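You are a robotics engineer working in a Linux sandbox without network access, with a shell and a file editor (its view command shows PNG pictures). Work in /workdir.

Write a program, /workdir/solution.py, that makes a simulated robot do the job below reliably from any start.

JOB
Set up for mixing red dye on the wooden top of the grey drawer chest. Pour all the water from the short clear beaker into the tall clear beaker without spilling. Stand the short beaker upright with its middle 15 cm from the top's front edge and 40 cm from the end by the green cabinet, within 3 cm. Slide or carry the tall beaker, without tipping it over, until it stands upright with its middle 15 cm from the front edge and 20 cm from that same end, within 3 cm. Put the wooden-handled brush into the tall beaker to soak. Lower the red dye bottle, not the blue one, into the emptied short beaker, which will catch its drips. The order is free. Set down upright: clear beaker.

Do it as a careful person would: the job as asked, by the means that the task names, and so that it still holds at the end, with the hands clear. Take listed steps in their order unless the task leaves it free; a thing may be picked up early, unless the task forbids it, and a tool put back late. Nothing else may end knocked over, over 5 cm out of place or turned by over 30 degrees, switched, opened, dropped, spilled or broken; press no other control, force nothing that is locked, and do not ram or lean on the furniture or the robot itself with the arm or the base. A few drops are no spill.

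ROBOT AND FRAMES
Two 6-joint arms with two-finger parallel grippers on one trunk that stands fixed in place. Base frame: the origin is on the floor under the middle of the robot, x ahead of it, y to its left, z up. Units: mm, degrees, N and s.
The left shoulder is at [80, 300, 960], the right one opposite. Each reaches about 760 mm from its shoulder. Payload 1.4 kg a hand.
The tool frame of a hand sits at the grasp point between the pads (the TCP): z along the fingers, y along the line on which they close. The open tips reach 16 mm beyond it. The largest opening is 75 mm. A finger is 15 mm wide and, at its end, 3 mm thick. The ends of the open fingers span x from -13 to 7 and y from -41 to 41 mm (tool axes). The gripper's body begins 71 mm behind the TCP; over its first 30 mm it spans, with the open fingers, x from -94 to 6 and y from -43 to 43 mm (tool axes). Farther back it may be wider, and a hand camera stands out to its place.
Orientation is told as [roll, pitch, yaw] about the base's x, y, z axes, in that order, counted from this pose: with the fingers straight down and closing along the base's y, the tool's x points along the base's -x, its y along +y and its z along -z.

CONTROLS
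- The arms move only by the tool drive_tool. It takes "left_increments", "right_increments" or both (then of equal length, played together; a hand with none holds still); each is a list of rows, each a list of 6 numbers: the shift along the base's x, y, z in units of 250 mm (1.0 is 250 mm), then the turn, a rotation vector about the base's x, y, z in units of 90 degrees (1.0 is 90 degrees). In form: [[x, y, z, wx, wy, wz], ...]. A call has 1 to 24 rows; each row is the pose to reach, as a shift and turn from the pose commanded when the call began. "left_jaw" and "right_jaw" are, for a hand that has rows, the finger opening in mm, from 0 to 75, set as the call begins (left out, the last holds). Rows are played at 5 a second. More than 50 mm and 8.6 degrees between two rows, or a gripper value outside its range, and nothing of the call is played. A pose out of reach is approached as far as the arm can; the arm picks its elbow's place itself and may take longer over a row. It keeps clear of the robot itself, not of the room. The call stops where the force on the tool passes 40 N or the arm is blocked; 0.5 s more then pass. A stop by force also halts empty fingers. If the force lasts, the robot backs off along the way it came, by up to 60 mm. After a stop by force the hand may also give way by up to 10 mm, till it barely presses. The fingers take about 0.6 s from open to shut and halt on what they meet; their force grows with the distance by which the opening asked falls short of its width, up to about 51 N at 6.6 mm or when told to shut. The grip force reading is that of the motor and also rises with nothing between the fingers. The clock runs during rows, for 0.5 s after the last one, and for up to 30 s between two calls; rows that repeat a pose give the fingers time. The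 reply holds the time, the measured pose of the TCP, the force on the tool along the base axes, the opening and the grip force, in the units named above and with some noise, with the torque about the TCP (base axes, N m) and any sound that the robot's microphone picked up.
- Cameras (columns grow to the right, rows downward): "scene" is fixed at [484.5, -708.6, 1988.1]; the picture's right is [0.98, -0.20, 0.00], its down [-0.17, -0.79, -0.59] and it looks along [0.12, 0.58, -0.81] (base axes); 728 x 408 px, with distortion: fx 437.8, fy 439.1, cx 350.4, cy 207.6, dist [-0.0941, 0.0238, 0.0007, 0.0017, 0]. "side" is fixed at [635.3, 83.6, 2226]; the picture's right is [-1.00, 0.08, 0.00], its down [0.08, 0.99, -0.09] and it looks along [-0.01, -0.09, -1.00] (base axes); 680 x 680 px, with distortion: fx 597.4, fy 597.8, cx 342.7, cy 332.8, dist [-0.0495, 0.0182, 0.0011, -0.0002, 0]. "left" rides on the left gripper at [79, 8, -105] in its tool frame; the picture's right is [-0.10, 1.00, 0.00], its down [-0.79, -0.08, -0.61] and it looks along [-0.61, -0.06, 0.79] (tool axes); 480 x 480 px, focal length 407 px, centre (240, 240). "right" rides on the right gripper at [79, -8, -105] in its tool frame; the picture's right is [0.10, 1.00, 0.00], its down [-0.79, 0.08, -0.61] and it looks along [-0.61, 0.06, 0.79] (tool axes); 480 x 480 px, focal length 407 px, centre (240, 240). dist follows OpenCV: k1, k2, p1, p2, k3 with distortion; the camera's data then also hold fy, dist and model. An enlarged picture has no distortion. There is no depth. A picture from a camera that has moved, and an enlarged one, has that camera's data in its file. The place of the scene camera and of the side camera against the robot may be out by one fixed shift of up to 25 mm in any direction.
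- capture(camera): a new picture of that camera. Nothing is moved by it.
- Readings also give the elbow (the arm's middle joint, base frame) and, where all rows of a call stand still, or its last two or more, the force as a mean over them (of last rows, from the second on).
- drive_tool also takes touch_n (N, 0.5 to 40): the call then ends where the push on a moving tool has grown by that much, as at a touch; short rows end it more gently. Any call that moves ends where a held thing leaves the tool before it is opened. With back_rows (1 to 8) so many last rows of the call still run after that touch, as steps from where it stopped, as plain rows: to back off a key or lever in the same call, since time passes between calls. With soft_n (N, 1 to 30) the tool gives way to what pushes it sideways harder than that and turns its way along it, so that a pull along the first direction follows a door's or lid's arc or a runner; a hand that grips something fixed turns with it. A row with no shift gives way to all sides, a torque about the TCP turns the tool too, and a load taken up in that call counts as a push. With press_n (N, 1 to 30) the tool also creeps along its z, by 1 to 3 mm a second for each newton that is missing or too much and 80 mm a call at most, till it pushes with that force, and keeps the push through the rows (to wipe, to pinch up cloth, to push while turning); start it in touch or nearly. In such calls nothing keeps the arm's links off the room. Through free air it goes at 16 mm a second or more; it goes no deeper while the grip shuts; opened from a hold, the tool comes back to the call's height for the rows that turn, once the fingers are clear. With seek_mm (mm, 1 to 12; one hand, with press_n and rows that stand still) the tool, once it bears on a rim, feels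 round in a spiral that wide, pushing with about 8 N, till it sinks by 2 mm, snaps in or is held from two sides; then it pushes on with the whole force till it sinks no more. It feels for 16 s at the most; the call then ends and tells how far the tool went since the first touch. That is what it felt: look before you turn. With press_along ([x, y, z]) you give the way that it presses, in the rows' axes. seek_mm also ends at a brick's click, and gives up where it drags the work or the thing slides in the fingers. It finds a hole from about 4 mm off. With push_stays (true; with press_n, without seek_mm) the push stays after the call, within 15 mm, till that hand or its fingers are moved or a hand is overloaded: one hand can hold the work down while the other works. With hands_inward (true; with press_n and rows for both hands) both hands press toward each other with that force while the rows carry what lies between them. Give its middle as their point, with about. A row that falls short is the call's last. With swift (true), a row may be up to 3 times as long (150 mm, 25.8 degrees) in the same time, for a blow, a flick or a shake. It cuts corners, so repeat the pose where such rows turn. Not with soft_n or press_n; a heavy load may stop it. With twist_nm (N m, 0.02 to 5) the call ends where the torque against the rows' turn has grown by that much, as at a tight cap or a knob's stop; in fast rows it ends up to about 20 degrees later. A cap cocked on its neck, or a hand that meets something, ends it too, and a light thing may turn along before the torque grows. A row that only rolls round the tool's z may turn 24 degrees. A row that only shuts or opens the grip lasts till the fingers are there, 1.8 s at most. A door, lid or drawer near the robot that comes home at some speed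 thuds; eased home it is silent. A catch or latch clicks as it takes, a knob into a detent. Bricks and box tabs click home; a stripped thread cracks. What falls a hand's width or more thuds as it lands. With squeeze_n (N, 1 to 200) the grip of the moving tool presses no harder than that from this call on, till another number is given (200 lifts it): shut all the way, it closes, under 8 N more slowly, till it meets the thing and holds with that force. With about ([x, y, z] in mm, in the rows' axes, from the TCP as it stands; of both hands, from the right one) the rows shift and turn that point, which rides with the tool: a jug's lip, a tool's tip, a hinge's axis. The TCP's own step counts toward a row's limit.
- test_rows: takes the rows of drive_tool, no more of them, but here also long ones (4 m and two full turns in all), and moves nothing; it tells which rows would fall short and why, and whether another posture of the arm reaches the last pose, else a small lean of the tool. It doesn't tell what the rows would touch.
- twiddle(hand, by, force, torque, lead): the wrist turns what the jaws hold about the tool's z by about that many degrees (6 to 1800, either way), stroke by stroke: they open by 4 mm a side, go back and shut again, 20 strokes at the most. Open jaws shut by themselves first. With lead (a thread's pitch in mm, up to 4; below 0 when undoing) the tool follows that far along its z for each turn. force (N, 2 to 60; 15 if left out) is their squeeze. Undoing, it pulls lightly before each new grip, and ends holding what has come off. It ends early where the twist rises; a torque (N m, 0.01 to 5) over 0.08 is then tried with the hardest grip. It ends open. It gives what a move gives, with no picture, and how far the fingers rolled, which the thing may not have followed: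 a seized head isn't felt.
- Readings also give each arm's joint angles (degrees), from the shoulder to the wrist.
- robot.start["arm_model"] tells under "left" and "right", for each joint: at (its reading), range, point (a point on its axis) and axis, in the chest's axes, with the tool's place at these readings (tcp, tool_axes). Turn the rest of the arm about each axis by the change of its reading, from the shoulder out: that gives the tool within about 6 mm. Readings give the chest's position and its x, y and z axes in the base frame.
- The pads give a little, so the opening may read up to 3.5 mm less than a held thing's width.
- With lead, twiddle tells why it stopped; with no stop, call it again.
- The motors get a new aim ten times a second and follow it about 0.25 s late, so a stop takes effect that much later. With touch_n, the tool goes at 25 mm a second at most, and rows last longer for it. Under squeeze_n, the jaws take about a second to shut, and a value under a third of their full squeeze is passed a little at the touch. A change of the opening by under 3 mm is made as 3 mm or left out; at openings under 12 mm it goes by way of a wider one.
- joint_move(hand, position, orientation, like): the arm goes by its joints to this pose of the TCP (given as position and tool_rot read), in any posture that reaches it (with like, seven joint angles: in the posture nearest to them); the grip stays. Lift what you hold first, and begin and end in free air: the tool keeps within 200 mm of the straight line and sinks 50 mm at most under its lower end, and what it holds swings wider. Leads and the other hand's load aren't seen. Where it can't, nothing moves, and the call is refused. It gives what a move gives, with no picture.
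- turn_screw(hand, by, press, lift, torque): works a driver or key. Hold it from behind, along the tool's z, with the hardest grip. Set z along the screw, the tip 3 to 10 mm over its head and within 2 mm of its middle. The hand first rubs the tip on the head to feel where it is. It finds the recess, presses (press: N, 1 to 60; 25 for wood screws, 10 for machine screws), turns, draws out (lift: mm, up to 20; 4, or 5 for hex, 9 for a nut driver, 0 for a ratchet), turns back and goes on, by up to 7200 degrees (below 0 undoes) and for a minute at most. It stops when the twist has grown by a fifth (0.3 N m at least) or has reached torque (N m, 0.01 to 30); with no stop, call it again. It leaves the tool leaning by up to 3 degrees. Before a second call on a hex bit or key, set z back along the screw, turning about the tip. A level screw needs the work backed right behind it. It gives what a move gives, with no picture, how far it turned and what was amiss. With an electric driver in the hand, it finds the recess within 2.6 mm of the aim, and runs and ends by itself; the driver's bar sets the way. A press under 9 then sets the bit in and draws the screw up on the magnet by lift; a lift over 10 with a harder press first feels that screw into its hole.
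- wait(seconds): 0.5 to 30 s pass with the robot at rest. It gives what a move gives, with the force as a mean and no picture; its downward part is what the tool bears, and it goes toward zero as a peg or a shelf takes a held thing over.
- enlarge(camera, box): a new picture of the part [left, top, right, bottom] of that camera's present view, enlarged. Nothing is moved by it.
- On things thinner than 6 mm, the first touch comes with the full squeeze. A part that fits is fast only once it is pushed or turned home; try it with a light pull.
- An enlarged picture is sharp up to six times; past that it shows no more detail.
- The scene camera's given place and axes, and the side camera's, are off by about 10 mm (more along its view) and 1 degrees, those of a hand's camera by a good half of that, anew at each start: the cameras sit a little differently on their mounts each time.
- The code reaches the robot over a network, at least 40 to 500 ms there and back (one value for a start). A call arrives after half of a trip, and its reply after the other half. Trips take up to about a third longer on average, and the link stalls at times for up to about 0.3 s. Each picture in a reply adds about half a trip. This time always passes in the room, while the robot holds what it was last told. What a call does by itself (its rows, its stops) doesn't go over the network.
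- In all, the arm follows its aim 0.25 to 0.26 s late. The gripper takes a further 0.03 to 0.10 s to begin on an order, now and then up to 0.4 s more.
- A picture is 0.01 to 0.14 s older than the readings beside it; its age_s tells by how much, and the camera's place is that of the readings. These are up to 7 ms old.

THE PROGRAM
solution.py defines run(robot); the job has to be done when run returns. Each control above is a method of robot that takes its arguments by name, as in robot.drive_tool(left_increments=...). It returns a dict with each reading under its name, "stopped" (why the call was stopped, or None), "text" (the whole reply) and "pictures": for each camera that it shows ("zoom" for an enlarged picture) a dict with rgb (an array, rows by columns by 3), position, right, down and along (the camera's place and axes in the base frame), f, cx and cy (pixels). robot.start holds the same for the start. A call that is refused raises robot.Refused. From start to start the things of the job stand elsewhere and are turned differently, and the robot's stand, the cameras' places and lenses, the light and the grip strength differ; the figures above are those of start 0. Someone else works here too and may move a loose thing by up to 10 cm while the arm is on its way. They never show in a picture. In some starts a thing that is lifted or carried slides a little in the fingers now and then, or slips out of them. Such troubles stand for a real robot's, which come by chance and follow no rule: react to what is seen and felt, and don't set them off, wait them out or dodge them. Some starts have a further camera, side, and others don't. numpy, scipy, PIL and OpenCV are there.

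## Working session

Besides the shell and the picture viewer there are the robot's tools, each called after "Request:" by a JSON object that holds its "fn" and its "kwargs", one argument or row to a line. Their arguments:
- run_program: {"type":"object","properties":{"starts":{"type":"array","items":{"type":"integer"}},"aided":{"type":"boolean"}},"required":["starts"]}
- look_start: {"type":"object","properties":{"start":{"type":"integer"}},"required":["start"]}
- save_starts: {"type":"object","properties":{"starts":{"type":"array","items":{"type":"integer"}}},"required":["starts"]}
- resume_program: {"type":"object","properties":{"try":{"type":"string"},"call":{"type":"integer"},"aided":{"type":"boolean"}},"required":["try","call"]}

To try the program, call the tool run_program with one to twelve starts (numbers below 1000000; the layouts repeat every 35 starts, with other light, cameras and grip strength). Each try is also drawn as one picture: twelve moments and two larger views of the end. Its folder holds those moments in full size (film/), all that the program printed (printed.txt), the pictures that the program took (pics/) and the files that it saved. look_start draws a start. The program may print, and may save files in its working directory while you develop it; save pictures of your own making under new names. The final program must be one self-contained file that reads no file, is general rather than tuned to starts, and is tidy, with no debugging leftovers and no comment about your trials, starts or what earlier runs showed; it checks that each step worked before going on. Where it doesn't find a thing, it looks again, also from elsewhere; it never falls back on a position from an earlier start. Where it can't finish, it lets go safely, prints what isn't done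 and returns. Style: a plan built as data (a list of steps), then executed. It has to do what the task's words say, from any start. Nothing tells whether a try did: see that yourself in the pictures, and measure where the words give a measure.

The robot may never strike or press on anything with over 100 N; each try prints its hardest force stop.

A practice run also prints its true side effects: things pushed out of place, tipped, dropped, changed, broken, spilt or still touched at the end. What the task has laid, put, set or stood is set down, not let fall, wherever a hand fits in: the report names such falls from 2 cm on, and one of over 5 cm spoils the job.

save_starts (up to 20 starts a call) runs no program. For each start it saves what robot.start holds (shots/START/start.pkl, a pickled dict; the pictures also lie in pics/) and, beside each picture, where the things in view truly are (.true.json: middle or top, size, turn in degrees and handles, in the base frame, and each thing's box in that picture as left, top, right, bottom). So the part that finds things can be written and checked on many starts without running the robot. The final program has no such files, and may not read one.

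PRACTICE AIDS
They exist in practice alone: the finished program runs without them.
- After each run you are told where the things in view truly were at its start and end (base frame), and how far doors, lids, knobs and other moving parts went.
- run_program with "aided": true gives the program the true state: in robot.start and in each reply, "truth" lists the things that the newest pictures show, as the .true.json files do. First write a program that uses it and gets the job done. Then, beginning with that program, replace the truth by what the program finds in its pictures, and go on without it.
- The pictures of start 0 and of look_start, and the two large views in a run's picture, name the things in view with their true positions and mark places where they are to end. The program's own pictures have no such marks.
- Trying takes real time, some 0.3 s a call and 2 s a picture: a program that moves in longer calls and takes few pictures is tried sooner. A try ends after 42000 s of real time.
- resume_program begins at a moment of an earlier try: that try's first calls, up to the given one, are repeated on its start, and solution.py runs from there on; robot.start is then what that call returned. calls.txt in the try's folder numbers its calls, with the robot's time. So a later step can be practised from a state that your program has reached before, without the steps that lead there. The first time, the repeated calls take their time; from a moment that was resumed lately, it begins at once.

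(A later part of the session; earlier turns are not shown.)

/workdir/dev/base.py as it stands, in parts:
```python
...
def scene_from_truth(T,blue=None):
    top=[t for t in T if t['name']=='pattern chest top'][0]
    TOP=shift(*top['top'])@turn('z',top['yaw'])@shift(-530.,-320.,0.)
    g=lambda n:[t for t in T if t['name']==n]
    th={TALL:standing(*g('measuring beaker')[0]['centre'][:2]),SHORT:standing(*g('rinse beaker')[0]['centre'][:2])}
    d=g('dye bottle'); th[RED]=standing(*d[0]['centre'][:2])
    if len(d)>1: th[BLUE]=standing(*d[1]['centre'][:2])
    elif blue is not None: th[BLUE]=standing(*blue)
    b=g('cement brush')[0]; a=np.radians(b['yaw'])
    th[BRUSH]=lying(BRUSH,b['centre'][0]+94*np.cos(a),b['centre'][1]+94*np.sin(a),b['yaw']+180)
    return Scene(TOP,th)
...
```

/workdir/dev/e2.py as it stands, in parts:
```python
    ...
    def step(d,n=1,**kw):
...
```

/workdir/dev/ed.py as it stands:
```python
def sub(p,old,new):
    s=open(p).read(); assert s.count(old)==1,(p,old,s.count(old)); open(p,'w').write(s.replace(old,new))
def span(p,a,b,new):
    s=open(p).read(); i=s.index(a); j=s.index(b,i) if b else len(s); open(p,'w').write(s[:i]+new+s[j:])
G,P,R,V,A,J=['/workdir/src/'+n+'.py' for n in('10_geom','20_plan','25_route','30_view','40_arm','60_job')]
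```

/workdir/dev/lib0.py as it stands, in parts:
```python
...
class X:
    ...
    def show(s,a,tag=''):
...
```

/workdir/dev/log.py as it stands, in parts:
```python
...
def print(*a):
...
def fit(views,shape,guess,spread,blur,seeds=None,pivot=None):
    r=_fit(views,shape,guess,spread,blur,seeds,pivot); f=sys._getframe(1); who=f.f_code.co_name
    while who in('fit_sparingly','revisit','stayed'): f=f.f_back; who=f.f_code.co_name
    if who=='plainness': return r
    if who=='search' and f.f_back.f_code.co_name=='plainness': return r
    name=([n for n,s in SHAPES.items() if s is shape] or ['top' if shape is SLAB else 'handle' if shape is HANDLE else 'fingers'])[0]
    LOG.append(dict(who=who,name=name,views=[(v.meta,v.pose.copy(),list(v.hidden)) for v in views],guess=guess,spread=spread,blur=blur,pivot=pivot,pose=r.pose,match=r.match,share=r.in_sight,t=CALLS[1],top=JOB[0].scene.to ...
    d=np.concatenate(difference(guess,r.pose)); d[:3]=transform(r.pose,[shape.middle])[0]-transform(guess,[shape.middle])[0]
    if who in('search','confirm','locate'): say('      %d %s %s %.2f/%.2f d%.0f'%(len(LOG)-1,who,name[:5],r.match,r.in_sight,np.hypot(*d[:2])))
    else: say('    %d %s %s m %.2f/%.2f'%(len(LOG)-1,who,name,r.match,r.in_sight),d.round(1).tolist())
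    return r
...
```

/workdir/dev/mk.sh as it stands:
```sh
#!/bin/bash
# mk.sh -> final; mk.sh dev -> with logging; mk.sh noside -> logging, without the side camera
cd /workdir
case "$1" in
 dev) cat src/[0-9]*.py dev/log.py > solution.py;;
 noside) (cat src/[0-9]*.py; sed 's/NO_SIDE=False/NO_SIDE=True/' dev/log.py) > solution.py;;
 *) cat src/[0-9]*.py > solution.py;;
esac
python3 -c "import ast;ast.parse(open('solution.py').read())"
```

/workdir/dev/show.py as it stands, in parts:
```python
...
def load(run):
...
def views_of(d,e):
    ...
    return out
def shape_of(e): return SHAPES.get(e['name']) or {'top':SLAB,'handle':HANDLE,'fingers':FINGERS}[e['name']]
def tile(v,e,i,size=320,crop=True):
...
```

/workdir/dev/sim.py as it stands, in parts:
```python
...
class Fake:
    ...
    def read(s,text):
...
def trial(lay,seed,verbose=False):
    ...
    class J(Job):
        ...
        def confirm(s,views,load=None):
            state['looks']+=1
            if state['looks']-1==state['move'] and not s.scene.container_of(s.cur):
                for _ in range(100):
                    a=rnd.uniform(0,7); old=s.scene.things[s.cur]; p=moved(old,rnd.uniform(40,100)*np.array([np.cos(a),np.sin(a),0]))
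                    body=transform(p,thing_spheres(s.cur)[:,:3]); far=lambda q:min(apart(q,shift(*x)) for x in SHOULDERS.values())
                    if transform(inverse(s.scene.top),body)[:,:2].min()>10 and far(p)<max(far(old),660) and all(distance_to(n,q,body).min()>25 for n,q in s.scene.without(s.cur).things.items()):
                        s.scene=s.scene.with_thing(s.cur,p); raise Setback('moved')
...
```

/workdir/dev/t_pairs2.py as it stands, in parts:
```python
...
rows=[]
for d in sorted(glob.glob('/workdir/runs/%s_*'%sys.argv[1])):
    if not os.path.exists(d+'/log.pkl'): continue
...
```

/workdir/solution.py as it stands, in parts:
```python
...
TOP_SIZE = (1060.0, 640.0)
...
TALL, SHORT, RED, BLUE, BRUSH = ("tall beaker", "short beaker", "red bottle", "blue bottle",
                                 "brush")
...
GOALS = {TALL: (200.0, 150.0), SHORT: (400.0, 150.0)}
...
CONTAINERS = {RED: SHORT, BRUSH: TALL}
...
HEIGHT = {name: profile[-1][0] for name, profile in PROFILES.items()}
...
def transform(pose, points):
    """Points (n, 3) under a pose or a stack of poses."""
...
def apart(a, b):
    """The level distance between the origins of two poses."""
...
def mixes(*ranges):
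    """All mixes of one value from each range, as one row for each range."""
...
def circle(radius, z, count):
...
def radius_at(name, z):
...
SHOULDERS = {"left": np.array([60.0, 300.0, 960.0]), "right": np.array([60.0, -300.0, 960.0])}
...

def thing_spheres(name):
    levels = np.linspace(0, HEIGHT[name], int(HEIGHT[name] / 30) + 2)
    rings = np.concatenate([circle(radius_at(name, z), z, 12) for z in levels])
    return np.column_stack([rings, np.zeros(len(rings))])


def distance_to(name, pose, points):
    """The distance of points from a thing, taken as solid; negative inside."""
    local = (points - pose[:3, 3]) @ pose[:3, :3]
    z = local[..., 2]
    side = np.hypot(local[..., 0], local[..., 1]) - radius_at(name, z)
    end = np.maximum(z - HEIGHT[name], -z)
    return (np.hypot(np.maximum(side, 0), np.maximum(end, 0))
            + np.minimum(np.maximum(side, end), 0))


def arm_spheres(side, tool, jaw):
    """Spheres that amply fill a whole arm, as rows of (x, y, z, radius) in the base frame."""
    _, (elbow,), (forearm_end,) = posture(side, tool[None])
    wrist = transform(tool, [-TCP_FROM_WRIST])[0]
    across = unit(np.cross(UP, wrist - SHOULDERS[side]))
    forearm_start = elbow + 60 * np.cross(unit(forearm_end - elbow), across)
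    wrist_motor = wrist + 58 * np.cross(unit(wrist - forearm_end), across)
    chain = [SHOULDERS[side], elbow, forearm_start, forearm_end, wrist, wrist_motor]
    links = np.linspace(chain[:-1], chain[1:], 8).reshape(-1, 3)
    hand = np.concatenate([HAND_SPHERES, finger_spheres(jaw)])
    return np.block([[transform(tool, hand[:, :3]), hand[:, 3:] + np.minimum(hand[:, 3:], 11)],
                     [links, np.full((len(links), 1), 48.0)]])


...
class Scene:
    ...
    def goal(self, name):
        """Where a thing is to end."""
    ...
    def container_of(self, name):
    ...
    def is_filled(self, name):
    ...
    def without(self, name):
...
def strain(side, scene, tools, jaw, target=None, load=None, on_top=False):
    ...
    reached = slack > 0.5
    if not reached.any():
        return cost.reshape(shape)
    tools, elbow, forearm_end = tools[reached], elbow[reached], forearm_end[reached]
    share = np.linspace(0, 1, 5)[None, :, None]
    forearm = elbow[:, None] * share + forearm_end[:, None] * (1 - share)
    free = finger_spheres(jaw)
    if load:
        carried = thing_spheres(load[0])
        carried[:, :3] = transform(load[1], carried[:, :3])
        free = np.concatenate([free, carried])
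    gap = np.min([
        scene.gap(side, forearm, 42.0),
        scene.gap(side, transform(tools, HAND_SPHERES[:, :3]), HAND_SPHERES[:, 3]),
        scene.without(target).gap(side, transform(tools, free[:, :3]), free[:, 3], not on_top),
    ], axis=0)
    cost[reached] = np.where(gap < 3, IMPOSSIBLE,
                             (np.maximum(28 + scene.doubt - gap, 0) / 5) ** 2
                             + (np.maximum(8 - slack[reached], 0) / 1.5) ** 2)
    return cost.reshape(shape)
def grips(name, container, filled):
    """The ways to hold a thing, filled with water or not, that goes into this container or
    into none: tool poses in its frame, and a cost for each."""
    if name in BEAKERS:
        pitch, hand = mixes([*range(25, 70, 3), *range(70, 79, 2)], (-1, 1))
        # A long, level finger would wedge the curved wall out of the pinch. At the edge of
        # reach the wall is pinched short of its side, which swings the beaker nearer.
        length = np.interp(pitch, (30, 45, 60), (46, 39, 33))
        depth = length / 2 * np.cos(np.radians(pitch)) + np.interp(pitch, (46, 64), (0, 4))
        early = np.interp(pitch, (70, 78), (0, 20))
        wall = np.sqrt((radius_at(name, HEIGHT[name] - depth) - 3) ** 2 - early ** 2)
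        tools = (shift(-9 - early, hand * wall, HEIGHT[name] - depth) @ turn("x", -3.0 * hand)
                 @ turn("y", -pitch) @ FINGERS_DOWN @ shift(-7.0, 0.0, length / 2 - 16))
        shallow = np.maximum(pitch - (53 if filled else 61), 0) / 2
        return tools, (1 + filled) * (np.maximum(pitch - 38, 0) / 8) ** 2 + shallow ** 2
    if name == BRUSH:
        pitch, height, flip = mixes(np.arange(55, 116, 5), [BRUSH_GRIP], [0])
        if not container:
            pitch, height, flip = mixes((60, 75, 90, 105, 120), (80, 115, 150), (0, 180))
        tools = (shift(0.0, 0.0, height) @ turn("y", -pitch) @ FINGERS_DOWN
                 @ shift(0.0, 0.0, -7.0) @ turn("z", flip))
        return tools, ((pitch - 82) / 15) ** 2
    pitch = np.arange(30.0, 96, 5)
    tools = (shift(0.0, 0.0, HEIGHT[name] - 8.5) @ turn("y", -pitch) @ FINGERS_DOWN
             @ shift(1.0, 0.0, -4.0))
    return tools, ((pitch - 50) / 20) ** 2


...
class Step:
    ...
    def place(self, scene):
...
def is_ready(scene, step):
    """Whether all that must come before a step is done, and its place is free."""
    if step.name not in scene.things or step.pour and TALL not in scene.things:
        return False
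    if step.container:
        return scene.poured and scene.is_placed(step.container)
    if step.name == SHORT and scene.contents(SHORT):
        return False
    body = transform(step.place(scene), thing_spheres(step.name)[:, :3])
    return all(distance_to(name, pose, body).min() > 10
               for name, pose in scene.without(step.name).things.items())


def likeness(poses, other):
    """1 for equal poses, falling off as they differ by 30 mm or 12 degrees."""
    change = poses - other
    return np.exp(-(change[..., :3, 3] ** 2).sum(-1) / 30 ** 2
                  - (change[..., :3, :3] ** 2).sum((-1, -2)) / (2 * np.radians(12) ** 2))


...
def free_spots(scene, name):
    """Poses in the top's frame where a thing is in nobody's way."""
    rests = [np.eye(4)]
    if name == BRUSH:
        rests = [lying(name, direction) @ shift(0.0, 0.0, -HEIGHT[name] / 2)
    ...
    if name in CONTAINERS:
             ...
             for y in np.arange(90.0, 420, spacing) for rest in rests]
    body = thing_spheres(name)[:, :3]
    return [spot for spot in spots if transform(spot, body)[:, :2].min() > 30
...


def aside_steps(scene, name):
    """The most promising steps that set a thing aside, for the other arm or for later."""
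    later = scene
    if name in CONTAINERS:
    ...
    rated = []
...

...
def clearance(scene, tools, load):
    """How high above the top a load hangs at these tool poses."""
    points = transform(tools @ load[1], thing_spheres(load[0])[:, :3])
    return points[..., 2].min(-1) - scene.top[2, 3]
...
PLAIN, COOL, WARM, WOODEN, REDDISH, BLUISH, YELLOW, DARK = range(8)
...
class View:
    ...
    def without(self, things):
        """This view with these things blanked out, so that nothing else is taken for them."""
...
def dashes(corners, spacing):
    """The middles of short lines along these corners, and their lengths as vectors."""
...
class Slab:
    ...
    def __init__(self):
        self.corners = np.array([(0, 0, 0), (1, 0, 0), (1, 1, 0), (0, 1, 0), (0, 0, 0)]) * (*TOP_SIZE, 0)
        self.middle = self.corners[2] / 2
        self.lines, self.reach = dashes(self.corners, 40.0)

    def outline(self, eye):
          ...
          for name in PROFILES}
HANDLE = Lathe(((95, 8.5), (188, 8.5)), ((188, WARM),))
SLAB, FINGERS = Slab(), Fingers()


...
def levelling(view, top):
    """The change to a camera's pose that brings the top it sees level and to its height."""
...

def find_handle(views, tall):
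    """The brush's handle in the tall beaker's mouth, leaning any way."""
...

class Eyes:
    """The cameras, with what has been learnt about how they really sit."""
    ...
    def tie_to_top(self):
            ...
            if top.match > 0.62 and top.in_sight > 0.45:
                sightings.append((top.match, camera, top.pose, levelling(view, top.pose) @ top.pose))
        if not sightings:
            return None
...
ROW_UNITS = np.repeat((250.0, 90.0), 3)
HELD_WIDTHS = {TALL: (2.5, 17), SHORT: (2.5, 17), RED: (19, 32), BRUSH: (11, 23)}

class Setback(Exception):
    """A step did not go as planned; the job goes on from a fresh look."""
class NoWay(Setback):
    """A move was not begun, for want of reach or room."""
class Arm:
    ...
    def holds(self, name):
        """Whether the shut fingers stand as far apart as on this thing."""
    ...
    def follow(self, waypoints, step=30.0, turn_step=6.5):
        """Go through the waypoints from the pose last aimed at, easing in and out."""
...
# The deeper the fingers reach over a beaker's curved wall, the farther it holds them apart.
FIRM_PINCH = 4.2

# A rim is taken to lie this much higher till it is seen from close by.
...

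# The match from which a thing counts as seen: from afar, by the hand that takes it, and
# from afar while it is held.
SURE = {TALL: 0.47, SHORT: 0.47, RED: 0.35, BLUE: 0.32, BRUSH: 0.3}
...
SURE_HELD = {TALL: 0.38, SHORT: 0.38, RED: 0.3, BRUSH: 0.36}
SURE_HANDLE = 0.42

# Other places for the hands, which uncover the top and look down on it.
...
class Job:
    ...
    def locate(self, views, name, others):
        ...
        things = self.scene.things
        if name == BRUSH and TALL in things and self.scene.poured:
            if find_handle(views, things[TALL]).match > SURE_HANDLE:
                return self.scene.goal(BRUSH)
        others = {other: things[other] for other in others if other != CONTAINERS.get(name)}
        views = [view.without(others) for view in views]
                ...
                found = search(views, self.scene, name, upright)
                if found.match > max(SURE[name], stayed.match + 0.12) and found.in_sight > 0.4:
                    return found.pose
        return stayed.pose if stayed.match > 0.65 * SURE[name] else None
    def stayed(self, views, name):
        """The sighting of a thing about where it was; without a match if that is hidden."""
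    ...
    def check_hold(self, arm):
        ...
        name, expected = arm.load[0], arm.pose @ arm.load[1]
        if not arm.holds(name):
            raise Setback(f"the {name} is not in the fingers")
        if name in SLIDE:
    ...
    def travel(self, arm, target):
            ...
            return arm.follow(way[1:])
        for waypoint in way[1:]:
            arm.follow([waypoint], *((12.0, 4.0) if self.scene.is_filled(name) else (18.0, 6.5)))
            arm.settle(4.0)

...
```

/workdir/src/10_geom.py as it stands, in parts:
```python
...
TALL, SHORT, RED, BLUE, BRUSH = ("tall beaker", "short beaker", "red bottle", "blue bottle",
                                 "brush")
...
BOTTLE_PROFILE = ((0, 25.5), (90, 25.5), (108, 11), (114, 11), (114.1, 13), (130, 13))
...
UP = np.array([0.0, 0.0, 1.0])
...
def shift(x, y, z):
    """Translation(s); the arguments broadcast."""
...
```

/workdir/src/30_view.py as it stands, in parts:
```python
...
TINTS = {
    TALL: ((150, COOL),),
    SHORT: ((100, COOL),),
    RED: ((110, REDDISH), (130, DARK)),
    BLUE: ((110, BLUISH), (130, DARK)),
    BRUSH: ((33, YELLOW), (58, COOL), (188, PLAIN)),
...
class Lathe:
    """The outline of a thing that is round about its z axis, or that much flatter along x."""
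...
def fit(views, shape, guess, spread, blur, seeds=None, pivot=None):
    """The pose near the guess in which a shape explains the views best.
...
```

View /workdir/v/show.png

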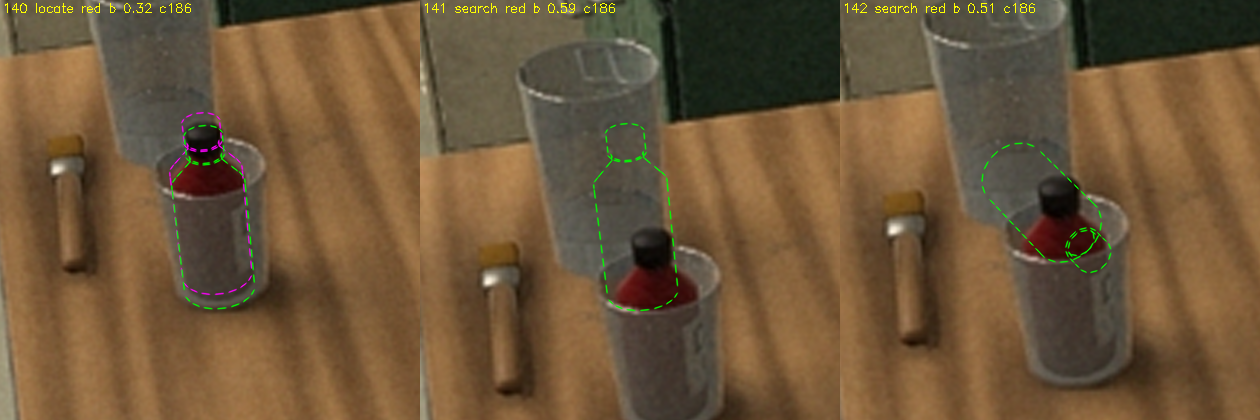

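```bash
cd /workdir; grep -v "^      \|handle" runs/021_start135/log.txt | grep -B24 -A40 "Setback" | cut -c1-150; echo; grep -v "^      \|handle" runs/021_start122/log.txt | grep -B14 -A10 "Setback" | cut -c1-150; cat dev/t_soak.py
```

```text
  realign [-0.  -0.  -5.2]
== put the brush into the tall beaker: left pitch 100 cost 17
    142 sight brush m 0.79/0.76 [-8.0, -2.1, -2.7, -0.6, 0.3, -2.7]
  realign [-4.7 -2.9 -3.5]
== put the brush into the tall beaker: left pitch 100 cost 16
  settle left t346 c195 [392, 147, 973] err [0, 2, 0, 1, 0, 0] lead [-1, 1, -7, -1, 0, 0] w 43.7
    143 sight brush m 0.79/0.12 [-0.3, 5.1, 2.0, 0.3, 0.0, -0.3]
  settle left t353 c201 [399, 154, 940] err [1, 0, 7, 0, 0, 0] lead [-1, 0, -19, 0, 2, 0] w 43.7
  set_jaw left t355 c202 [391, 157, 937] err [-7, 3, 4, 0, 2, 0] lead [0, 0, 0, 0, 0, 0] w 17.0
  hold: lean 90.5 w 17.0 tcp in thing [ -6.9   0.  165.8] err [-7, 3, 4, 0, 2, 0]
  realign [0. 0. 6.]
  settle left t359 c205 [391, 157, 963] err [0, 0, 1, 0, 0, 0] lead [4, -3, 18, -1, -3, 0] w 17.0
  hold: lean 90.4 w 17.0 tcp in thing [ -6.9   0.  165.8] err [0, 0, 1, 0, 0, 0]
    144 find_load brush m 0.76/0.31 [0.7, 3.0, 10.9, -6.5, 2.5, -0.1]
  realign [-0.8 -3.  -2.1]
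  load: lean 96.8 level 0.4
  settle left t366 c208 [422, 184, 1082] err [0, 1, 1, 0, -1, 1] lead [1, -2, 13, -1, -2, -2] w 17.3
  settle left t370 c210 [457, 271, 1276] err [0, 0, 0, 0, 0, 0] lead [1, 0, 14, 0, 0, -2] w 17.3
  settle left t372 c211 [478, 271, 1264] err [0, 1, 3, 0, 0, 0] lead [1, 0, 14, 0, 0, -2] w 17.3
  hold: lean 0.4 w 17.3 tcp in thing [ -6.9  -0.  165.8] err [0, 1, 3, 0, 0, 0]
  realign [0. 0. 0.]
  load: lean 0.4 level 0.4
  settle left t375 c214 [479, 271, 1260] err [1, 1, -1, 0, 0, 0] lead [1, -1, 11, 0, 0, -2] w 17.3
  sink 171->143 left t382 c219 [472, 271, 1233] err [-5, 1, 32, -1, -6, 0] lead [1, -1, 11, 0, 0, -2] w 17.3
Setback: the brush met the rim of the tall beaker
  settle left t390 c222 [419, 286, 1280] err [1, 0, -3, 1, 0, 0] lead [1, -1, 11, 0, 0, -2] w 17.3
  settle left t393 c223 [421, 247, 1183] err [0, 0, -2, 1, 1, 0] lead [1, -1, 11, 0, 0, -2] w 17.3
  settle left t395 c224 [415, 210, 1084] err [-1, 1, 0, 1, 0, -1] lead [1, -1, 11, 0, 0, -2] w 17.0
  settle left t400 c226 [398, 144, 960] err [0, -1, -1, 0, 1, -1] lead [3, 1, 4, 0, -1, 0] w 17.0
  hold: lean 90.5 w 17.0 tcp in thing [ -6.9  -0.  165.8] err [0, -1, -1, 0, 1, -1]
  realign [0. 0. 0.]
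  load: lean 90.5 level 0.4
  settle left t401 c228 [398, 144, 960] err [0, -1, -1, 0, 1, -1] lead [3, 1, 4, 0, -1, 0] w 17.0
  sink 25->6 left t410 c235 [399, 144, 941] err [0, -1, 17, -1, -1, 0] lead [3, 1, 4, 0, -1, 0] w 17.0
  set_jaw left t412 c236 [399, 143, 942] err [1, -2, 18, -1, -1, 0] lead [3, 1, 4, 0, -1, 0] w 43.9
  settle left t416 c238 [394, 138, 977] err [0, 1, -4, 1, 1, 0] lead [2, -4, 11, -1, -2, 0] w 43.9
  settle left t418 c239 [393, 133, 1006] err [1, -2, -5, 1, 0, 0] lead [2, -4, 11, -1, -2, 0] w 43.9
  realign [-0.  -0.  -0.4]
Plan: put the brush into the tall beaker
== put the brush into the tall beaker: left pitch 95 cost 20
    173 sight brush m 0.80/1.00 [-1.7, 1.0, 5.7, 0.5, -0.9, -2.8]
  realign [1.6 0.1 6.6]
== put the brush into the tall beaker: left pitch 95 cost 20
  settle left t445 c248 [399, 132, 983] err [0, 0, 0, 0, 0, 0] lead [0, -1, 5, 0, -1, 0] w 43.9
    174 sight brush m 0.78/0.12 [-2.2, 2.9, -4.5, -1.5, 0.0, 1.4]
  settle left t448 c250 [397, 139, 937] err [0, 1, 2, 1, 0, 0] lead [0, -1, 5, 0, -1, 0] w 43.9
  set_jaw left t450 c251 [396, 138, 937] err [0, 0, 1, 0, 0, 0] lead [0, 0, 0, 0, 0, 0] w 17.3
  hold: lean 90.3 w 17.3 tcp in thing [ -7.    0.  166.4] err [0, 0, 1, 0, 0, 0]
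  realign [-0.  -0.  -4.9]
  settle left t453 c253 [396, 139, 962] err [0, 0, 0, 0, 0, 0] lead [3, -1, 7, -1, -1, 0] w 17.3
  hold: lean 90.1 w 17.3 tcp in thing [ -7.    0.  166.4] err [0, 0, 0, 0, 0, 0]
    175 find_load brush m 0.79/0.52 [4.5, -1.7, 3.1, -1.6, -0.9, 2.0]
  realign [-2.   0.9 -1.2]
  load: lean 91.5 level 0.5
  settle left t459 c256 [402, 134, 1048] err [2, 0, 3, 0, -1, 0] lead [1, -2, 11, -1, -2, -1] w 17.0
  settle left t462 c258 [436, 183, 1081] err [0, 1, 1, 0, 0, 0] lead [1, 2, 8, 0, -1, 0] w 17.0
  settle left t464 c259 [421, 190, 1097] err [1, 2, 0, -1, 0, 0] lead [1, 2, 8, 0, -1, 0] w 17.0
  settle left t468 c261 [426, 188, 1233] err [0, 1, 2, 0, 0, 0] lead [2, 0, 8, 0, 1, -1] w 17.0
  settle left t470 c262 [463, 246, 1286] err [2, 1, -1, 1, 1, 0] lead [2, 0, 8, 0, 1, -1] w 17.0
  settle left t472 c263 [480, 273, 1263] err [1, 0, 1, -1, 1, 0] lead [2, 0, 8, 0, 1, -1] w 17.0
  hold: lean 1.3 w 17.0 tcp in thing [ -7.    0.  166.4] err [1, 0, 1, -1, 1, 0]
  realign [0. 0. 0.]
  load: lean 1.3 level 0.5
  settle left t474 c265 [480, 273, 1262] err [1, 0, 0, -1, 1, 0] lead [2, 0, 8, 0, 1, -1] w 17.0
  sink 171->-0 left t501 c285 [480, 274, 1091] err [1, 0, 16, -1, -2, 0] lead [2, 0, 8, 0, 1, -1] w 17.0

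    102 sight red bottle m 0.83/0.74 [-1.7, -2.5, 6.7, 0.4, -0.1, -0.0]
  settle left t226 c111 [652, 358, 1030] err [1, 1, 1, 0, 0, 0] lead [2, -2, -11, 0, 1, -1] w 55.5
  set_jaw left t229 c112 [652, 357, 1031] err [2, 0, 2, 0, 0, 0] lead [0, 0, 0, 0, 0, 0] w 25.1
    103 check_hold red bottle m 0.77/0.60 [-1.8, 0.4, 0.5, 0.4, 0.1, -0.3]
  hold: lean 0.4 w 25.1 tcp in thing [-2.000e+00 -1.000e-01  1.228e+02] err [2, 0, 2, 0, 0, 0]
  realign [0. 0. 9.]
  settle left t236 c118 [654, 357, 1052] err [1, 0, 3, 0, -1, 0] lead [2, 2, 35, 0, -5, 0] w 25.1
    104 check_hold red bottle m 0.78/0.61 [0.3, -0.2, 0.2, 0.2, -1.0, -0.2]
  hold: lean 1.3 w 25.1 tcp in thing [ -1.3   0.3 122.6] err [1, 0, 3, 0, -1, 0]
    105 find_load red bottle m 0.60/0.74 [4.5, 4.1, -2.7, 1.9, 2.3, -1.2]
    106 find_load red bottle m 0.59/0.74 [4.5, 3.0, -1.8, 2.2, 2.1, 0.4]
  realign [-6.5 -2.   0. ]
  load: lean 2.1 level -11.8
   !! [121, 241.7] stopped in row 6 (left hand): the held thing left the tool; the commanded pose is now the measured one ['stopped in row 6 (left han
Setback: stopped in row 6 (left hand): the held thing left the tool; the commanded pose is now the measured one
  settle left t245 c123 [599, 338, 1112] err [-1, 0, -1, 0, 1, 0] lead [-3, -1, 6, 0, 0, 0] w 0.0
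  realign [ 0.   0.  11.8]
Plan: put the red bottle into the short beaker; put the brush into the tall beaker
== put the red bottle into the short beaker: left pitch 70 cost 14
    128 sight red bottle m 0.88/0.64 [3.8, 0.7, -21.9, -0.4, 1.4, 0.0]
  realign [  5.2   1.1 -21.8]
== put the red bottle into the short beaker: left pitch 70 cost 14
  settle left t264 c132 [606, 358, 1025] err [-1, 0, -2, 0, 0, 0] lead [0, 3, -6, 0, 0, 0] w 56.2
    129 sight red bottle m 0.75/0.65 [1.4, 1.2, 5.1, -0.8, 0.9, 0.0]
  settle left t269 c135 [639, 354, 1026] err [1, 0, 1, 0, 0, 0] lead [3, 0, -3, 0, 0, 0] w 56.2
--
    140 find_load red bottle m 0.70/0.71 [-1.1, 0.5, -2.6, 1.0, -0.5, -0.2]
  realign [ 1.5 -0.5  0. ]
  load: lean 0.7 level -14.4
  settle left t302 c157 [494, 277, 1144] err [0, 0, 1, 0, 0, 0] lead [3, 2, 21, 0, -4, 0] w 25.1
  sink 114->-1 left t324 c172 [496, 278, 1029] err [2, 1, 11, 0, -2, 0] lead [3, 2, 21, 0, -4, 0] w 25.1
  set_jaw left t326 c173 [499, 278, 1036] err [5, 1, 18, 0, -4, 0] lead [3, 2, 21, 0, -4, 0] w 55.9
  settle left t330 c175 [466, 277, 1033] err [0, -1, -1, 0, 1, 0] lead [-7, 0, 1, 0, 1, 0] w 55.9
  realign [ 0.   0.  14.4]
== put the brush into the tall beaker: left pitch 95 cost 28
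    155 sight brush m 0.81/0.99 [-17.3, 13.3, -9.1, -0.3, 1.0, 4.4]
  realign [-22.7  14.6  -9.7]
== put the brush into the tall beaker: left pitch 80 cost 15
  settle left t349 c184 [380, 285, 961] err [0, 0, -1, 0, 0, 0] lead [0, 1, 7, 0, -1, 0] w 44.1
    156 sight brush m 0.92/0.12 [7.1, -10.6, -0.1, -1.1, 0.5, -0.9]
Setback: the left hand does not get to its aim
  set_jaw left t360 c191 [403, 269, 940] err [2, 4, 17, 0, -1, 0] lead [-1, -1, -5, 1, 1, -1] w 44.1
  settle left t364 c193 [390, 277, 960] err [1, 2, 0, 0, 0, 0] lead [0, 3, 8, 0, -1, 0] w 44.1
  settle left t366 c194 [381, 284, 1002] err [2, 1, 0, 0, 0, 0] lead [0, 3, 8, 0, -1, 0] w 44.1
  realign [0.  0.  9.7]
Plan: set the brush aside; put the brush into the tall beaker
== set the brush aside: left pitch 90 cost 14
    172 sight brush m 0.72/0.83 [5.1, 3.1, -2.9, 1.3, 0.8, 4.4]
  realign [ 3.6  3.3 -2.5]
== set the brush aside: left pitch 75 cost 13
  settle left t391 c202 [377, 203, 972] err [0, 0, -1, 0, 0, 0] lead [-3, 1, 3, -1, 0, 0] w 44.1
from show import *
tiles=[]
for run in sys.argv[1:]:
    d,L=load(run)
    idx=[i for i,e in enumerate(L) if e['who'] in('search','survey') and e['name']==TALL and e['views'][0][0]['cam']=='scene']
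    for i in (idx[-1],idx[-2]):
        e=L[i]; V=views_of(d,e); g=moved(e['pose'],4*UP); line=run
        for vs in (V[:1],V[1:],V):
            f=find_handle(vs,e["pose"]); line+=' | %.2f lean %.0f'%(f.match,lean(f.pose))
        print(line)
        tiles+=[tile(v,dict(e,name=BRUSH,pose=f.pose,match=f.match,who='search'),i,300) for v in V]
sheet(tiles)
```

```bash
cd /workdir/dev; cat > t_neck.py <<'E'
from show import *
NECK = Lathe(((90, 25.5), *BOTTLE_PROFILE[2:]), TINTS[RED])
for d in sorted(sum((glob.glob('/workdir/runs/%s'%a) for a in sys.argv[1:]),[])):
    _,L=load(d); seen=set(); res={True:[],False:[]}
    es=[]
    for e in L:
        m=e['views'][0][0]
        if e['who'] in('locate','survey','search') and e['name']==SHORT and m['cam']=='scene' and m['call'] not in seen and m['truth']:
            seen.add(m['call']); es.append(e)
    for e in es[-4:]:
        T=[t for m,_,_ in e['views'] for t in m['truth']]
        s=[t for t in T if t['name']=='rinse beaker']
        if not s or abs(s[0]['centre'][2]-970)>3: continue
        inside=any(t['name']=='dye bottle' and np.hypot(*np.subtract(t['centre'],s[0]['centre'])[:2])<20 for t in T)
        if np.hypot(*(e['pose'][:2,3]-s[0]['centre'][:2]))>60: continue
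        V=views_of(d,e); g=shift(*e['pose'][:3,3]+4*UP)
        res[inside].append('/'.join('%.2f'%f.match+('(%.1f)'%f.in_sight if f.in_sight<.8 else '') for vs in ([V[:1],V[1:],V] if len(V)>1 else [V]) for f in [fit(vs,NECK,g,(8,8,2,0,0,0),3.0)]))
    print(d[-12:],'IN',*res[True],'| OUT',*res[False],flush=True)
E
export OMP_NUM_THREADS=1 OPENBLAS_NUM_THREADS=1; (python3 t_neck.py '018*' '021*' > /tmp/n1.txt 2>&1 & python3 t_neck.py '019*' '020*' > /tmp/n2.txt 2>&1; wait); cat /tmp/n1.txt /tmp/n2.txt
```

```text
018_start101 IN | OUT 0.09/0.17/0.12 0.10/0.16/0.13 0.22/0.16/0.11
/018_start73 IN 0.68/0.54/0.59 0.70/0.51/0.55 | OUT 0.18/0.13/0.10 0.16/0.18/0.13
/018_start77 IN 0.57/0.49/0.45 0.57/0.48/0.44 0.56/0.49/0.46 0.56/0.48/0.45 | OUT
/018_start80 IN 0.73/0.47/0.52 0.70/0.50/0.53 0.74/0.48/0.53 0.74/0.48/0.54 | OUT
/018_start82 IN 0.64/0.47/0.50 0.63/0.48/0.51 | OUT 0.15/0.20/0.15 0.17/0.20/0.14
/018_start86 IN | OUT
/018_start89 IN 0.71/0.53/0.59 | OUT 0.17/0.13/0.12 0.16/0.12/0.13 0.16/0.12/0.13
/018_start90 IN 0.68/0.46/0.49 0.69/0.46/0.49 0.69/0.47/0.49 0.68/0.46/0.49 | OUT
/018_start92 IN 0.59/0.42/0.50 0.61/0.42/0.50 | OUT 0.15/0.17/0.10 0.11/0.13/0.10
/018_start95 IN 0.61/0.46/0.50 0.62/0.46/0.45 | OUT 0.12/0.13/0.09 0.09/0.18/0.08
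/018_start96 IN 0.71/0.47/0.58 0.72/0.48/0.59 | OUT 0.18/0.10/0.11 0.12/0.19/0.13
/018_start99 IN 0.62/0.49/0.52 0.62/0.50/0.52 | OUT 0.11/0.14/0.12 0.20/0.18/0.16
021_start107 IN 0.78 0.78 0.76 0.76 | OUT
021_start109 IN 0.72 0.73 | OUT 0.10 0.16
021_start122 IN 0.80 0.79 0.79 0.78 | OUT
021_start125 IN 0.65 0.66 | OUT 0.17 0.10
021_start128 IN 0.73 0.73 | OUT 0.21 0.18
021_start135 IN 0.51 0.82(0.1) 0.50 0.50 | OUT
021_start137 IN | OUT
021_start139 IN 0.69 0.69 | OUT 0.14 0.16
019_start101 IN 0.56/0.53/0.51 0.58/0.54/0.52 | OUT 0.09/0.15/0.08 0.12/0.16/0.08
/019_start71 IN 0.76/0.45/0.57 0.78/0.46/0.59 | OUT 0.12/0.04/0.07 0.29/0.21/0.21
/019_start75 IN 0.75/0.47/0.57 0.76/0.47/0.57 | OUT 0.12/0.10/0.13 0.10/0.14/0.12
/019_start77 IN 0.55/0.49/0.44 0.57/0.48/0.43 | OUT 0.11/0.11/0.10 0.09/0.22/0.14
/019_start78 IN 0.72/0.48/0.60 0.74/0.48/0.61 0.75/0.50/0.63 | OUT 0.17/0.12/0.13
/019_start83 IN 0.61/0.49/0.46 0.62/0.50/0.47 | OUT 0.13/0.12/0.11 0.10/0.17/0.13
/019_start86 IN 0.74/0.49/0.52 0.75/0.49/0.52 | OUT 0.14/0.08/0.10 0.17/0.06/0.09
/019_start87 IN 0.60/0.46/0.43 0.63/0.52/0.50 0.62/0.46/0.45 0.62/0.46/0.45 | OUT
/019_start88 IN 0.58/0.50/0.49 0.57/0.50/0.48 0.58/0.51/0.49 0.58/0.51/0.48 | OUT
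/019_start90 IN 0.66/0.41/0.46 0.65/0.42/0.46 | OUT 0.14/0.17/0.12 0.16/0.22/0.15
/019_start96 IN 0.74/0.48/0.60 0.71/0.47/0.59 | OUT 0.16/0.08/0.10 0.17/0.18/0.15
/019_start97 IN 0.79/0.48/0.63 0.78/0.47/0.62 | OUT 0.17/0.06/0.08 0.13/0.08/0.09
020_start107 IN | OUT 0.36 0.34(0.2) 0.34
020_start109 IN 0.74 0.74 0.73 0.73 | OUT
020_start111 IN 0.58 | OUT 0.14 0.05 0.07
020_start116 IN 0.58 0.59 | OUT 0.13 0.09
020_start128 IN 0.75 | OUT
020_start133 IN 0.79 0.79 | OUT 0.15 0.15
020_start135 IN 0.52 0.51 | OUT 0.08 0.09
020_start137 IN 0.60 0.61 | OUT 0.11 0.10
020_start138 IN 0.77 0.76 0.76 | OUT
020_start139 IN 0.66 | OUT 0.14
/020_start88 IN 0.60 0.62 | OUT 0.12 0.13
/020_start90 IN | OUT
```

```bash
cd /workdir; cp -r src src_021; cd dev; python3 - <<'E'
from ed import *
# room between things
sub(G,'''def arm_spheres(side, tool, jaw):''','''def room(name, pose, others):
    """How far a thing in this pose is from the nearest of others, given as (name, pose)."""
    body = transform(pose, surface(name))
    return min((distance_to(*other, body).min() for other in others), default=np.inf)


def arm_spheres(side, tool, jaw):''')
span(G,'def thing_spheres(name):','def distance_to','''def surface(name):
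    """Points all over a thing, in its frame."""
    levels = np.linspace(0, HEIGHT[name], int(HEIGHT[name] / 30) + 2)
    return np.concatenate([circle(radius_at(name, z), z, 12) for z in levels])


''')
sub(P,'''        carried = thing_spheres(load[0])
        carried[:, :3] = transform(load[1], carried[:, :3])
        free = np.concatenate([free, carried])
''','''        carried = transform(load[1], surface(load[0]))
        free = np.concatenate([free, np.pad(carried, ((0, 0), (0, 1)))])
''')
span(P,'''    body = transform(step.place(scene), thing_spheres''','''

def likeness''','''    return room(step.name, step.place(scene), scene.without(step.name).things.items()) > 10
''')
span(P,'''    body = thing_spheres(name)[:, :3]''','''

def aside_steps''','''    return [spot for spot in spots if transform(spot, surface(name))[:, :2].min() > 30
            and not (name in GOALS and apart(scene.top @ spot, scene.goal(name)) < 45)
            and min(apart(scene.top @ spot, shift(*point)) for point in SHOULDERS.values()) < 600
            and room(name, scene.top @ spot, taken) > 35]
''')
sub(R,'thing_spheres(load[0])[:, :3]','surface(load[0])')
sub(V,'thing_spheres(name)[:, :3]','surface(name)')
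sub(V,'''HANDLE = Lathe(((95, 8.5), (188, 8.5)), ((188, WARM),))
''','''HANDLE = Lathe(((95, 8.5), (188, 8.5)), ((188, WARM),))
NECK = Lathe(BOTTLE_PROFILE[1:], TINTS[RED])
''')
span(V,'def find_handle(views, tall):','class Eyes','''def find_inside(views, name, upright):
    """What stands out of a beaker's mouth: the bottle's neck, or the brush's handle, which
    may lean any way. upright is the thing's pose in the middle of that beaker."""
    if name == RED:
        return fit(views, NECK, upright, (8, 8, 2, 0, 0, 0), 3.0)
    tilt, way = mixes(range(0, 33, 2), np.radians(range(0, 360, 6)))
    direction = np.column_stack([np.cos(way), np.sin(way), 0 * way])
    slid = np.interp(tilt, (14, 30), (0, -36))[:, None]
    seeds = np.hstack([slid * direction, tilt[:, None] * np.cross(UP, direction)])
    return fit(views, HANDLE, upright, (25, 25, 2, 25, 25, 0), 3.0, seeds, upright)


''')
sub(V,'''        self.corners = np.array([(0, 0, 0), (1, 0, 0), (1, 1, 0), (0, 1, 0), (0, 0, 0)]) * (*TOP_SIZE, 0)
        self.middle = self.corners[2] / 2
        self.lines, self.reach = dashes(self.corners, 40.0)
''','''        corners = np.array([(0, 0, 0), (1, 0, 0), (1, 1, 0), (0, 1, 0), (0, 0, 0)]) * (*TOP_SIZE, 0)
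        self.middle = corners[2] / 2
        self.lines, self.reach = dashes(corners, 40.0)
''')
sub(V,'''                sightings.append((top.match, camera, top.pose, levelling(view, top.pose) @ top.pose))
''','''                level = levelling(view, top.pose) @ top.pose
                sightings.append((top.match, camera, top.pose, level))
''')
sub(J,'''# The match from which a thing counts as seen: from afar, by the hand that takes it, and
# from afar while it is held.''','''# The match from which a thing counts as seen: from afar, by the hand that takes it, from
# afar while it is held, and inside its beaker.''')
sub(J,'SURE_HANDLE = 0.42\n','SURE_INSIDE = {RED: 0.37, BRUSH: 0.42}\n')
sub(J,'''        if name == BRUSH and TALL in things and self.scene.poured:
            if find_handle(views, things[TALL]).match > SURE_HANDLE:
                return self.scene.goal(BRUSH)
''','''        if CONTAINERS.get(name) in things and self.scene.poured:
            inside = find_inside(views, name, self.scene.goal(name))
            if inside.match > SURE_INSIDE[name] and inside.in_sight > 0.3:
                return self.scene.goal(name)
''')
sub(J,'''                if found.match > max(SURE[name], stayed.match + 0.12) and found.in_sight > 0.4:
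''','''                if (found.match > max(SURE[name], stayed.match + 0.12) and found.in_sight > 0.4
                        and room(name, found.pose, others.items()) > -15):
''')
sub(J,'''            if name == BRUSH:
                return -1
''','''            if name == BRUSH or self.scene.container_of(name):
                return -1
''')
sub(A,'HELD_WIDTHS = {TALL: (2.5, 17), SHORT: (2.5, 17),','HELD_WIDTHS = {TALL: (1, 17), SHORT: (1, 17),')
sub(J,'FIRM_PINCH = 4.2\n','LEAST_PINCH, FIRM_PINCH = 2.5, 4.2\n')
sub(J,'''        if not arm.holds(name):
            raise Setback(f"the fingers missed''','''        if not arm.holds(name) or arm.width < LEAST_PINCH:
            raise Setback(f"the fingers missed''')
sub(J,'''        for waypoint in way[1:]:
            arm.follow([waypoint], *((12.0, 4.0) if self.scene.is_filled(name) else (18.0, 6.5)))
''','''        filled = self.scene.is_filled(name)
        for waypoint in way[1:]:
            if filled and arm.width < FIRM_PINCH and (waypoint - arm.aim)[2, 3] > 30:
                raise NoWay(f"the {name} has slid too far in the fingers to be raised")
            arm.follow([waypoint], *((12.0, 4.0) if filled else (18.0, 6.5)))
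''')
sub('/workdir/dev/log.py',"'handle' if shape is HANDLE else","'handle' if shape is HANDLE else 'neck' if shape is NECK else")
sub('/workdir/dev/show.py',"'handle':HANDLE,","'handle':HANDLE,'neck':NECK,")
sub('/workdir/dev/sim.py',"thing_spheres(s.cur)[:,:3]","surface(s.cur)")
E
cd ..; dev/mk.sh; awk 'length>100' solution.py; python3 -m pyflakes solution.py 2>&1 | head; grep -n thing_spheres solution.py; python3 - <<'E'
import ast,re
src=open('/workdir/solution.py').read(); t=ast.parse(src)
names=set()
for n in ast.walk(t):
    if isinstance(n,(ast.FunctionDef,ast.ClassDef)): names.add(n.name)
    if isinstance(n,ast.Name) and isinstance(n.ctx,ast.Store): names.add(n.id)
    if isinstance(n,ast.Attribute) and isinstance(n.ctx,ast.Store): names.add(n.attr)
    if isinstance(n,ast.alias): names.add(n.asname or n.name)
print([n for n in names if len(re.findall(r'\b%s\b'%n,src))<2])
E
wc solution.py; cat dev/slips.py; cd dev; for r in 018 019 020 021; do python3 slips.py $r; done
```

```text
python3.13: No module named pyflakes
['__str__']
 1672  9263 76520 solution.py
import glob,re,pickle,sys,numpy as np
for d in sorted(sum((glob.glob('/workdir/runs/%s*'%a) for a in sys.argv[1:]),[])):
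    try: txt=open(d+'/log.txt').read()
    except: continue
    ev=[(int(m[1]),float(m[2]),m[3],m.start()) for m in re.finditer(r'!! \[(\d+), ([\d.]+)\] stopped in row (\d+) \(\w+ hand\): the held thing',txt)]
    if not ev: continue
    import show
    _,L=show.load(d.split('/')[-1]); T={}
    for e in L:
        for meta,_,_ in e['views']:
            if meta.get('truth'): T[meta['call']]=meta['truth']
    for c,t,row,pos in ev:
        st=re.findall(r'== (.*)',txt[:pos])[-1]; jaw=re.findall(r'set_jaw (.*)',txt[:pos])[-1]
        n='cement brush' if 'the brush' in st else 'dye bottle' if 'bottle' in st else 'rinse beaker' if 'short' in st else 'measuring beaker'
        g=lambda k:[(x['centre'],x.get('tilt')) for x in T[k] if x['name']==n][:1]
        b=[g(k) for k in sorted(T) if k<c and g(k)][-1:]; a=[g(k) for k in sorted(T) if k>c and g(k)][:1]
        print(d.split('/')[-1],'c',c,'t',t,'row',row,st[-60:],'|',jaw[:34],jaw[-6:],'\n     ',b,'->',a)
018_start101 c 114 t 196.5 row 10 d stand the short beaker at its place: left pitch 52 cost 19 | left t184 c106 [624, 232, 1025] er  w 7.8 
      [[([614.0, 267.0, 1008.0], 1)]] -> [[([654.0, 186.0, 978.0], 18)]]
018_start80 c 235 t 445.4 row 8 put the brush into the tall beaker: left pitch 95 cost 14 | left t435 c229 [383, 47, 937] err  w 17.1 
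      [[([381.0, 119.0, 960.0], 6)]] -> [[([382.0, 165.0, 928.0], 0)]]
018_start86 c 22 t 49.7 row 7 set the red bottle aside: left pitch 50 cost 12 | left t48 c21 [475, 144, 1037] err  w 25.3 
      [[([475.0, 141.0, 985.0], 0)]] -> [[([465.0, 145.0, 985.0], 0)]]
018_start86 c 92 t 204.0 row 6 d stand the short beaker at its place: left pitch 43 cost 29 | left t196 c86 [569, 113, 998] err   w 8.3 
      [[([570.0, 74.0, 1005.0], 1)]] -> [[([581.0, 156.0, 957.0], 87)]]
018_start90 c 71 t 123.3 row 8 d stand the short beaker at its place: left pitch 52 cost 24 | left t121 c70 [627, 213, 997] err   w 6.8 
      [[([607.0, 241.0, 970.0], 0)]] -> [[([611.0, 243.0, 970.0], 0)]]
018_start96 c 162 t 317.2 row 8 d stand the short beaker at its place: left pitch 55 cost 30 | left t315 c161 [650, 95, 1006] err  w 7.6 
      [[([662.0, 123.0, 970.0], 0)]] -> [[([653.0, 125.0, 970.0], 0)]]
019_start101 c 129 t 234.7 row 2  the red bottle into the short beaker: left pitch 65 cost 13 | left t228 c124 [584, 433, 1058] er w 24.4 
      [[([585.0, 431.0, 985.0], 0)]] -> [[([591.0, 436.0, 985.0], 0)]]
019_start87 c 149 t 274.9 row 7  the red bottle into the short beaker: left pitch 55 cost 12 | left t263 c140 [658, 358, 1030] er w 24.8 
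      [[([650.0, 362.0, 1000.0], 0)]] -> [[([612.0, 344.0, 985.0], 0)]]
019_start87 c 169 t 312.9 row 2  the red bottle into the short beaker: left pitch 70 cost 14 | left t308 c165 [620, 340, 1026] er w 25.3 
      [[([612.0, 344.0, 985.0], 0)]] -> [[([609.0, 343.0, 985.0], 0)]]
019_start87 c 246 t 435.4 row 7 put the brush into the tall beaker: left pitch 95 cost 21 | left t426 c240 [399, 270, 933] err w 17.2 
      [[([381.0, 193.0, 956.0], 19)]] -> [[([369.0, 240.0, 928.0], 0)]]
019_start87 c 271 t 481.3 row 8 put the brush into the tall beaker: left pitch 85 cost 17 | left t472 c265 [393, 308, 935] err w 17.2 
      [[([366.0, 239.0, 955.0], 15)]] -> [[([412.0, 287.0, 928.0], 0)]]
020_start90 c 86 t 150.5 row 7 d stand the short beaker at its place: left pitch 46 cost 26 | left t137 c77 [612, 206, 998] err   w 6.6 
      [[([607.0, 236.0, 983.0], 1)]] -> [[([589.0, 198.0, 977.0], 5)]]
021_start122 c 121 t 241.7 row 6  the red bottle into the short beaker: left pitch 50 cost 13 | left t229 c112 [652, 357, 1031] er w 25.1 
      [[([652.0, 362.0, 1003.0], 0)]] -> [[([633.0, 354.0, 985.0], 0)]]
021_start137 c 65 t 126.4 row 8 d stand the short beaker at its place: left pitch 49 cost 20 | left t110 c55 [636, 196, 1001] err  w 7.8 
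      [[([634.0, 225.0, 983.0], 1)]] -> [[([661.0, 351.0, 978.0], 19)]]
```

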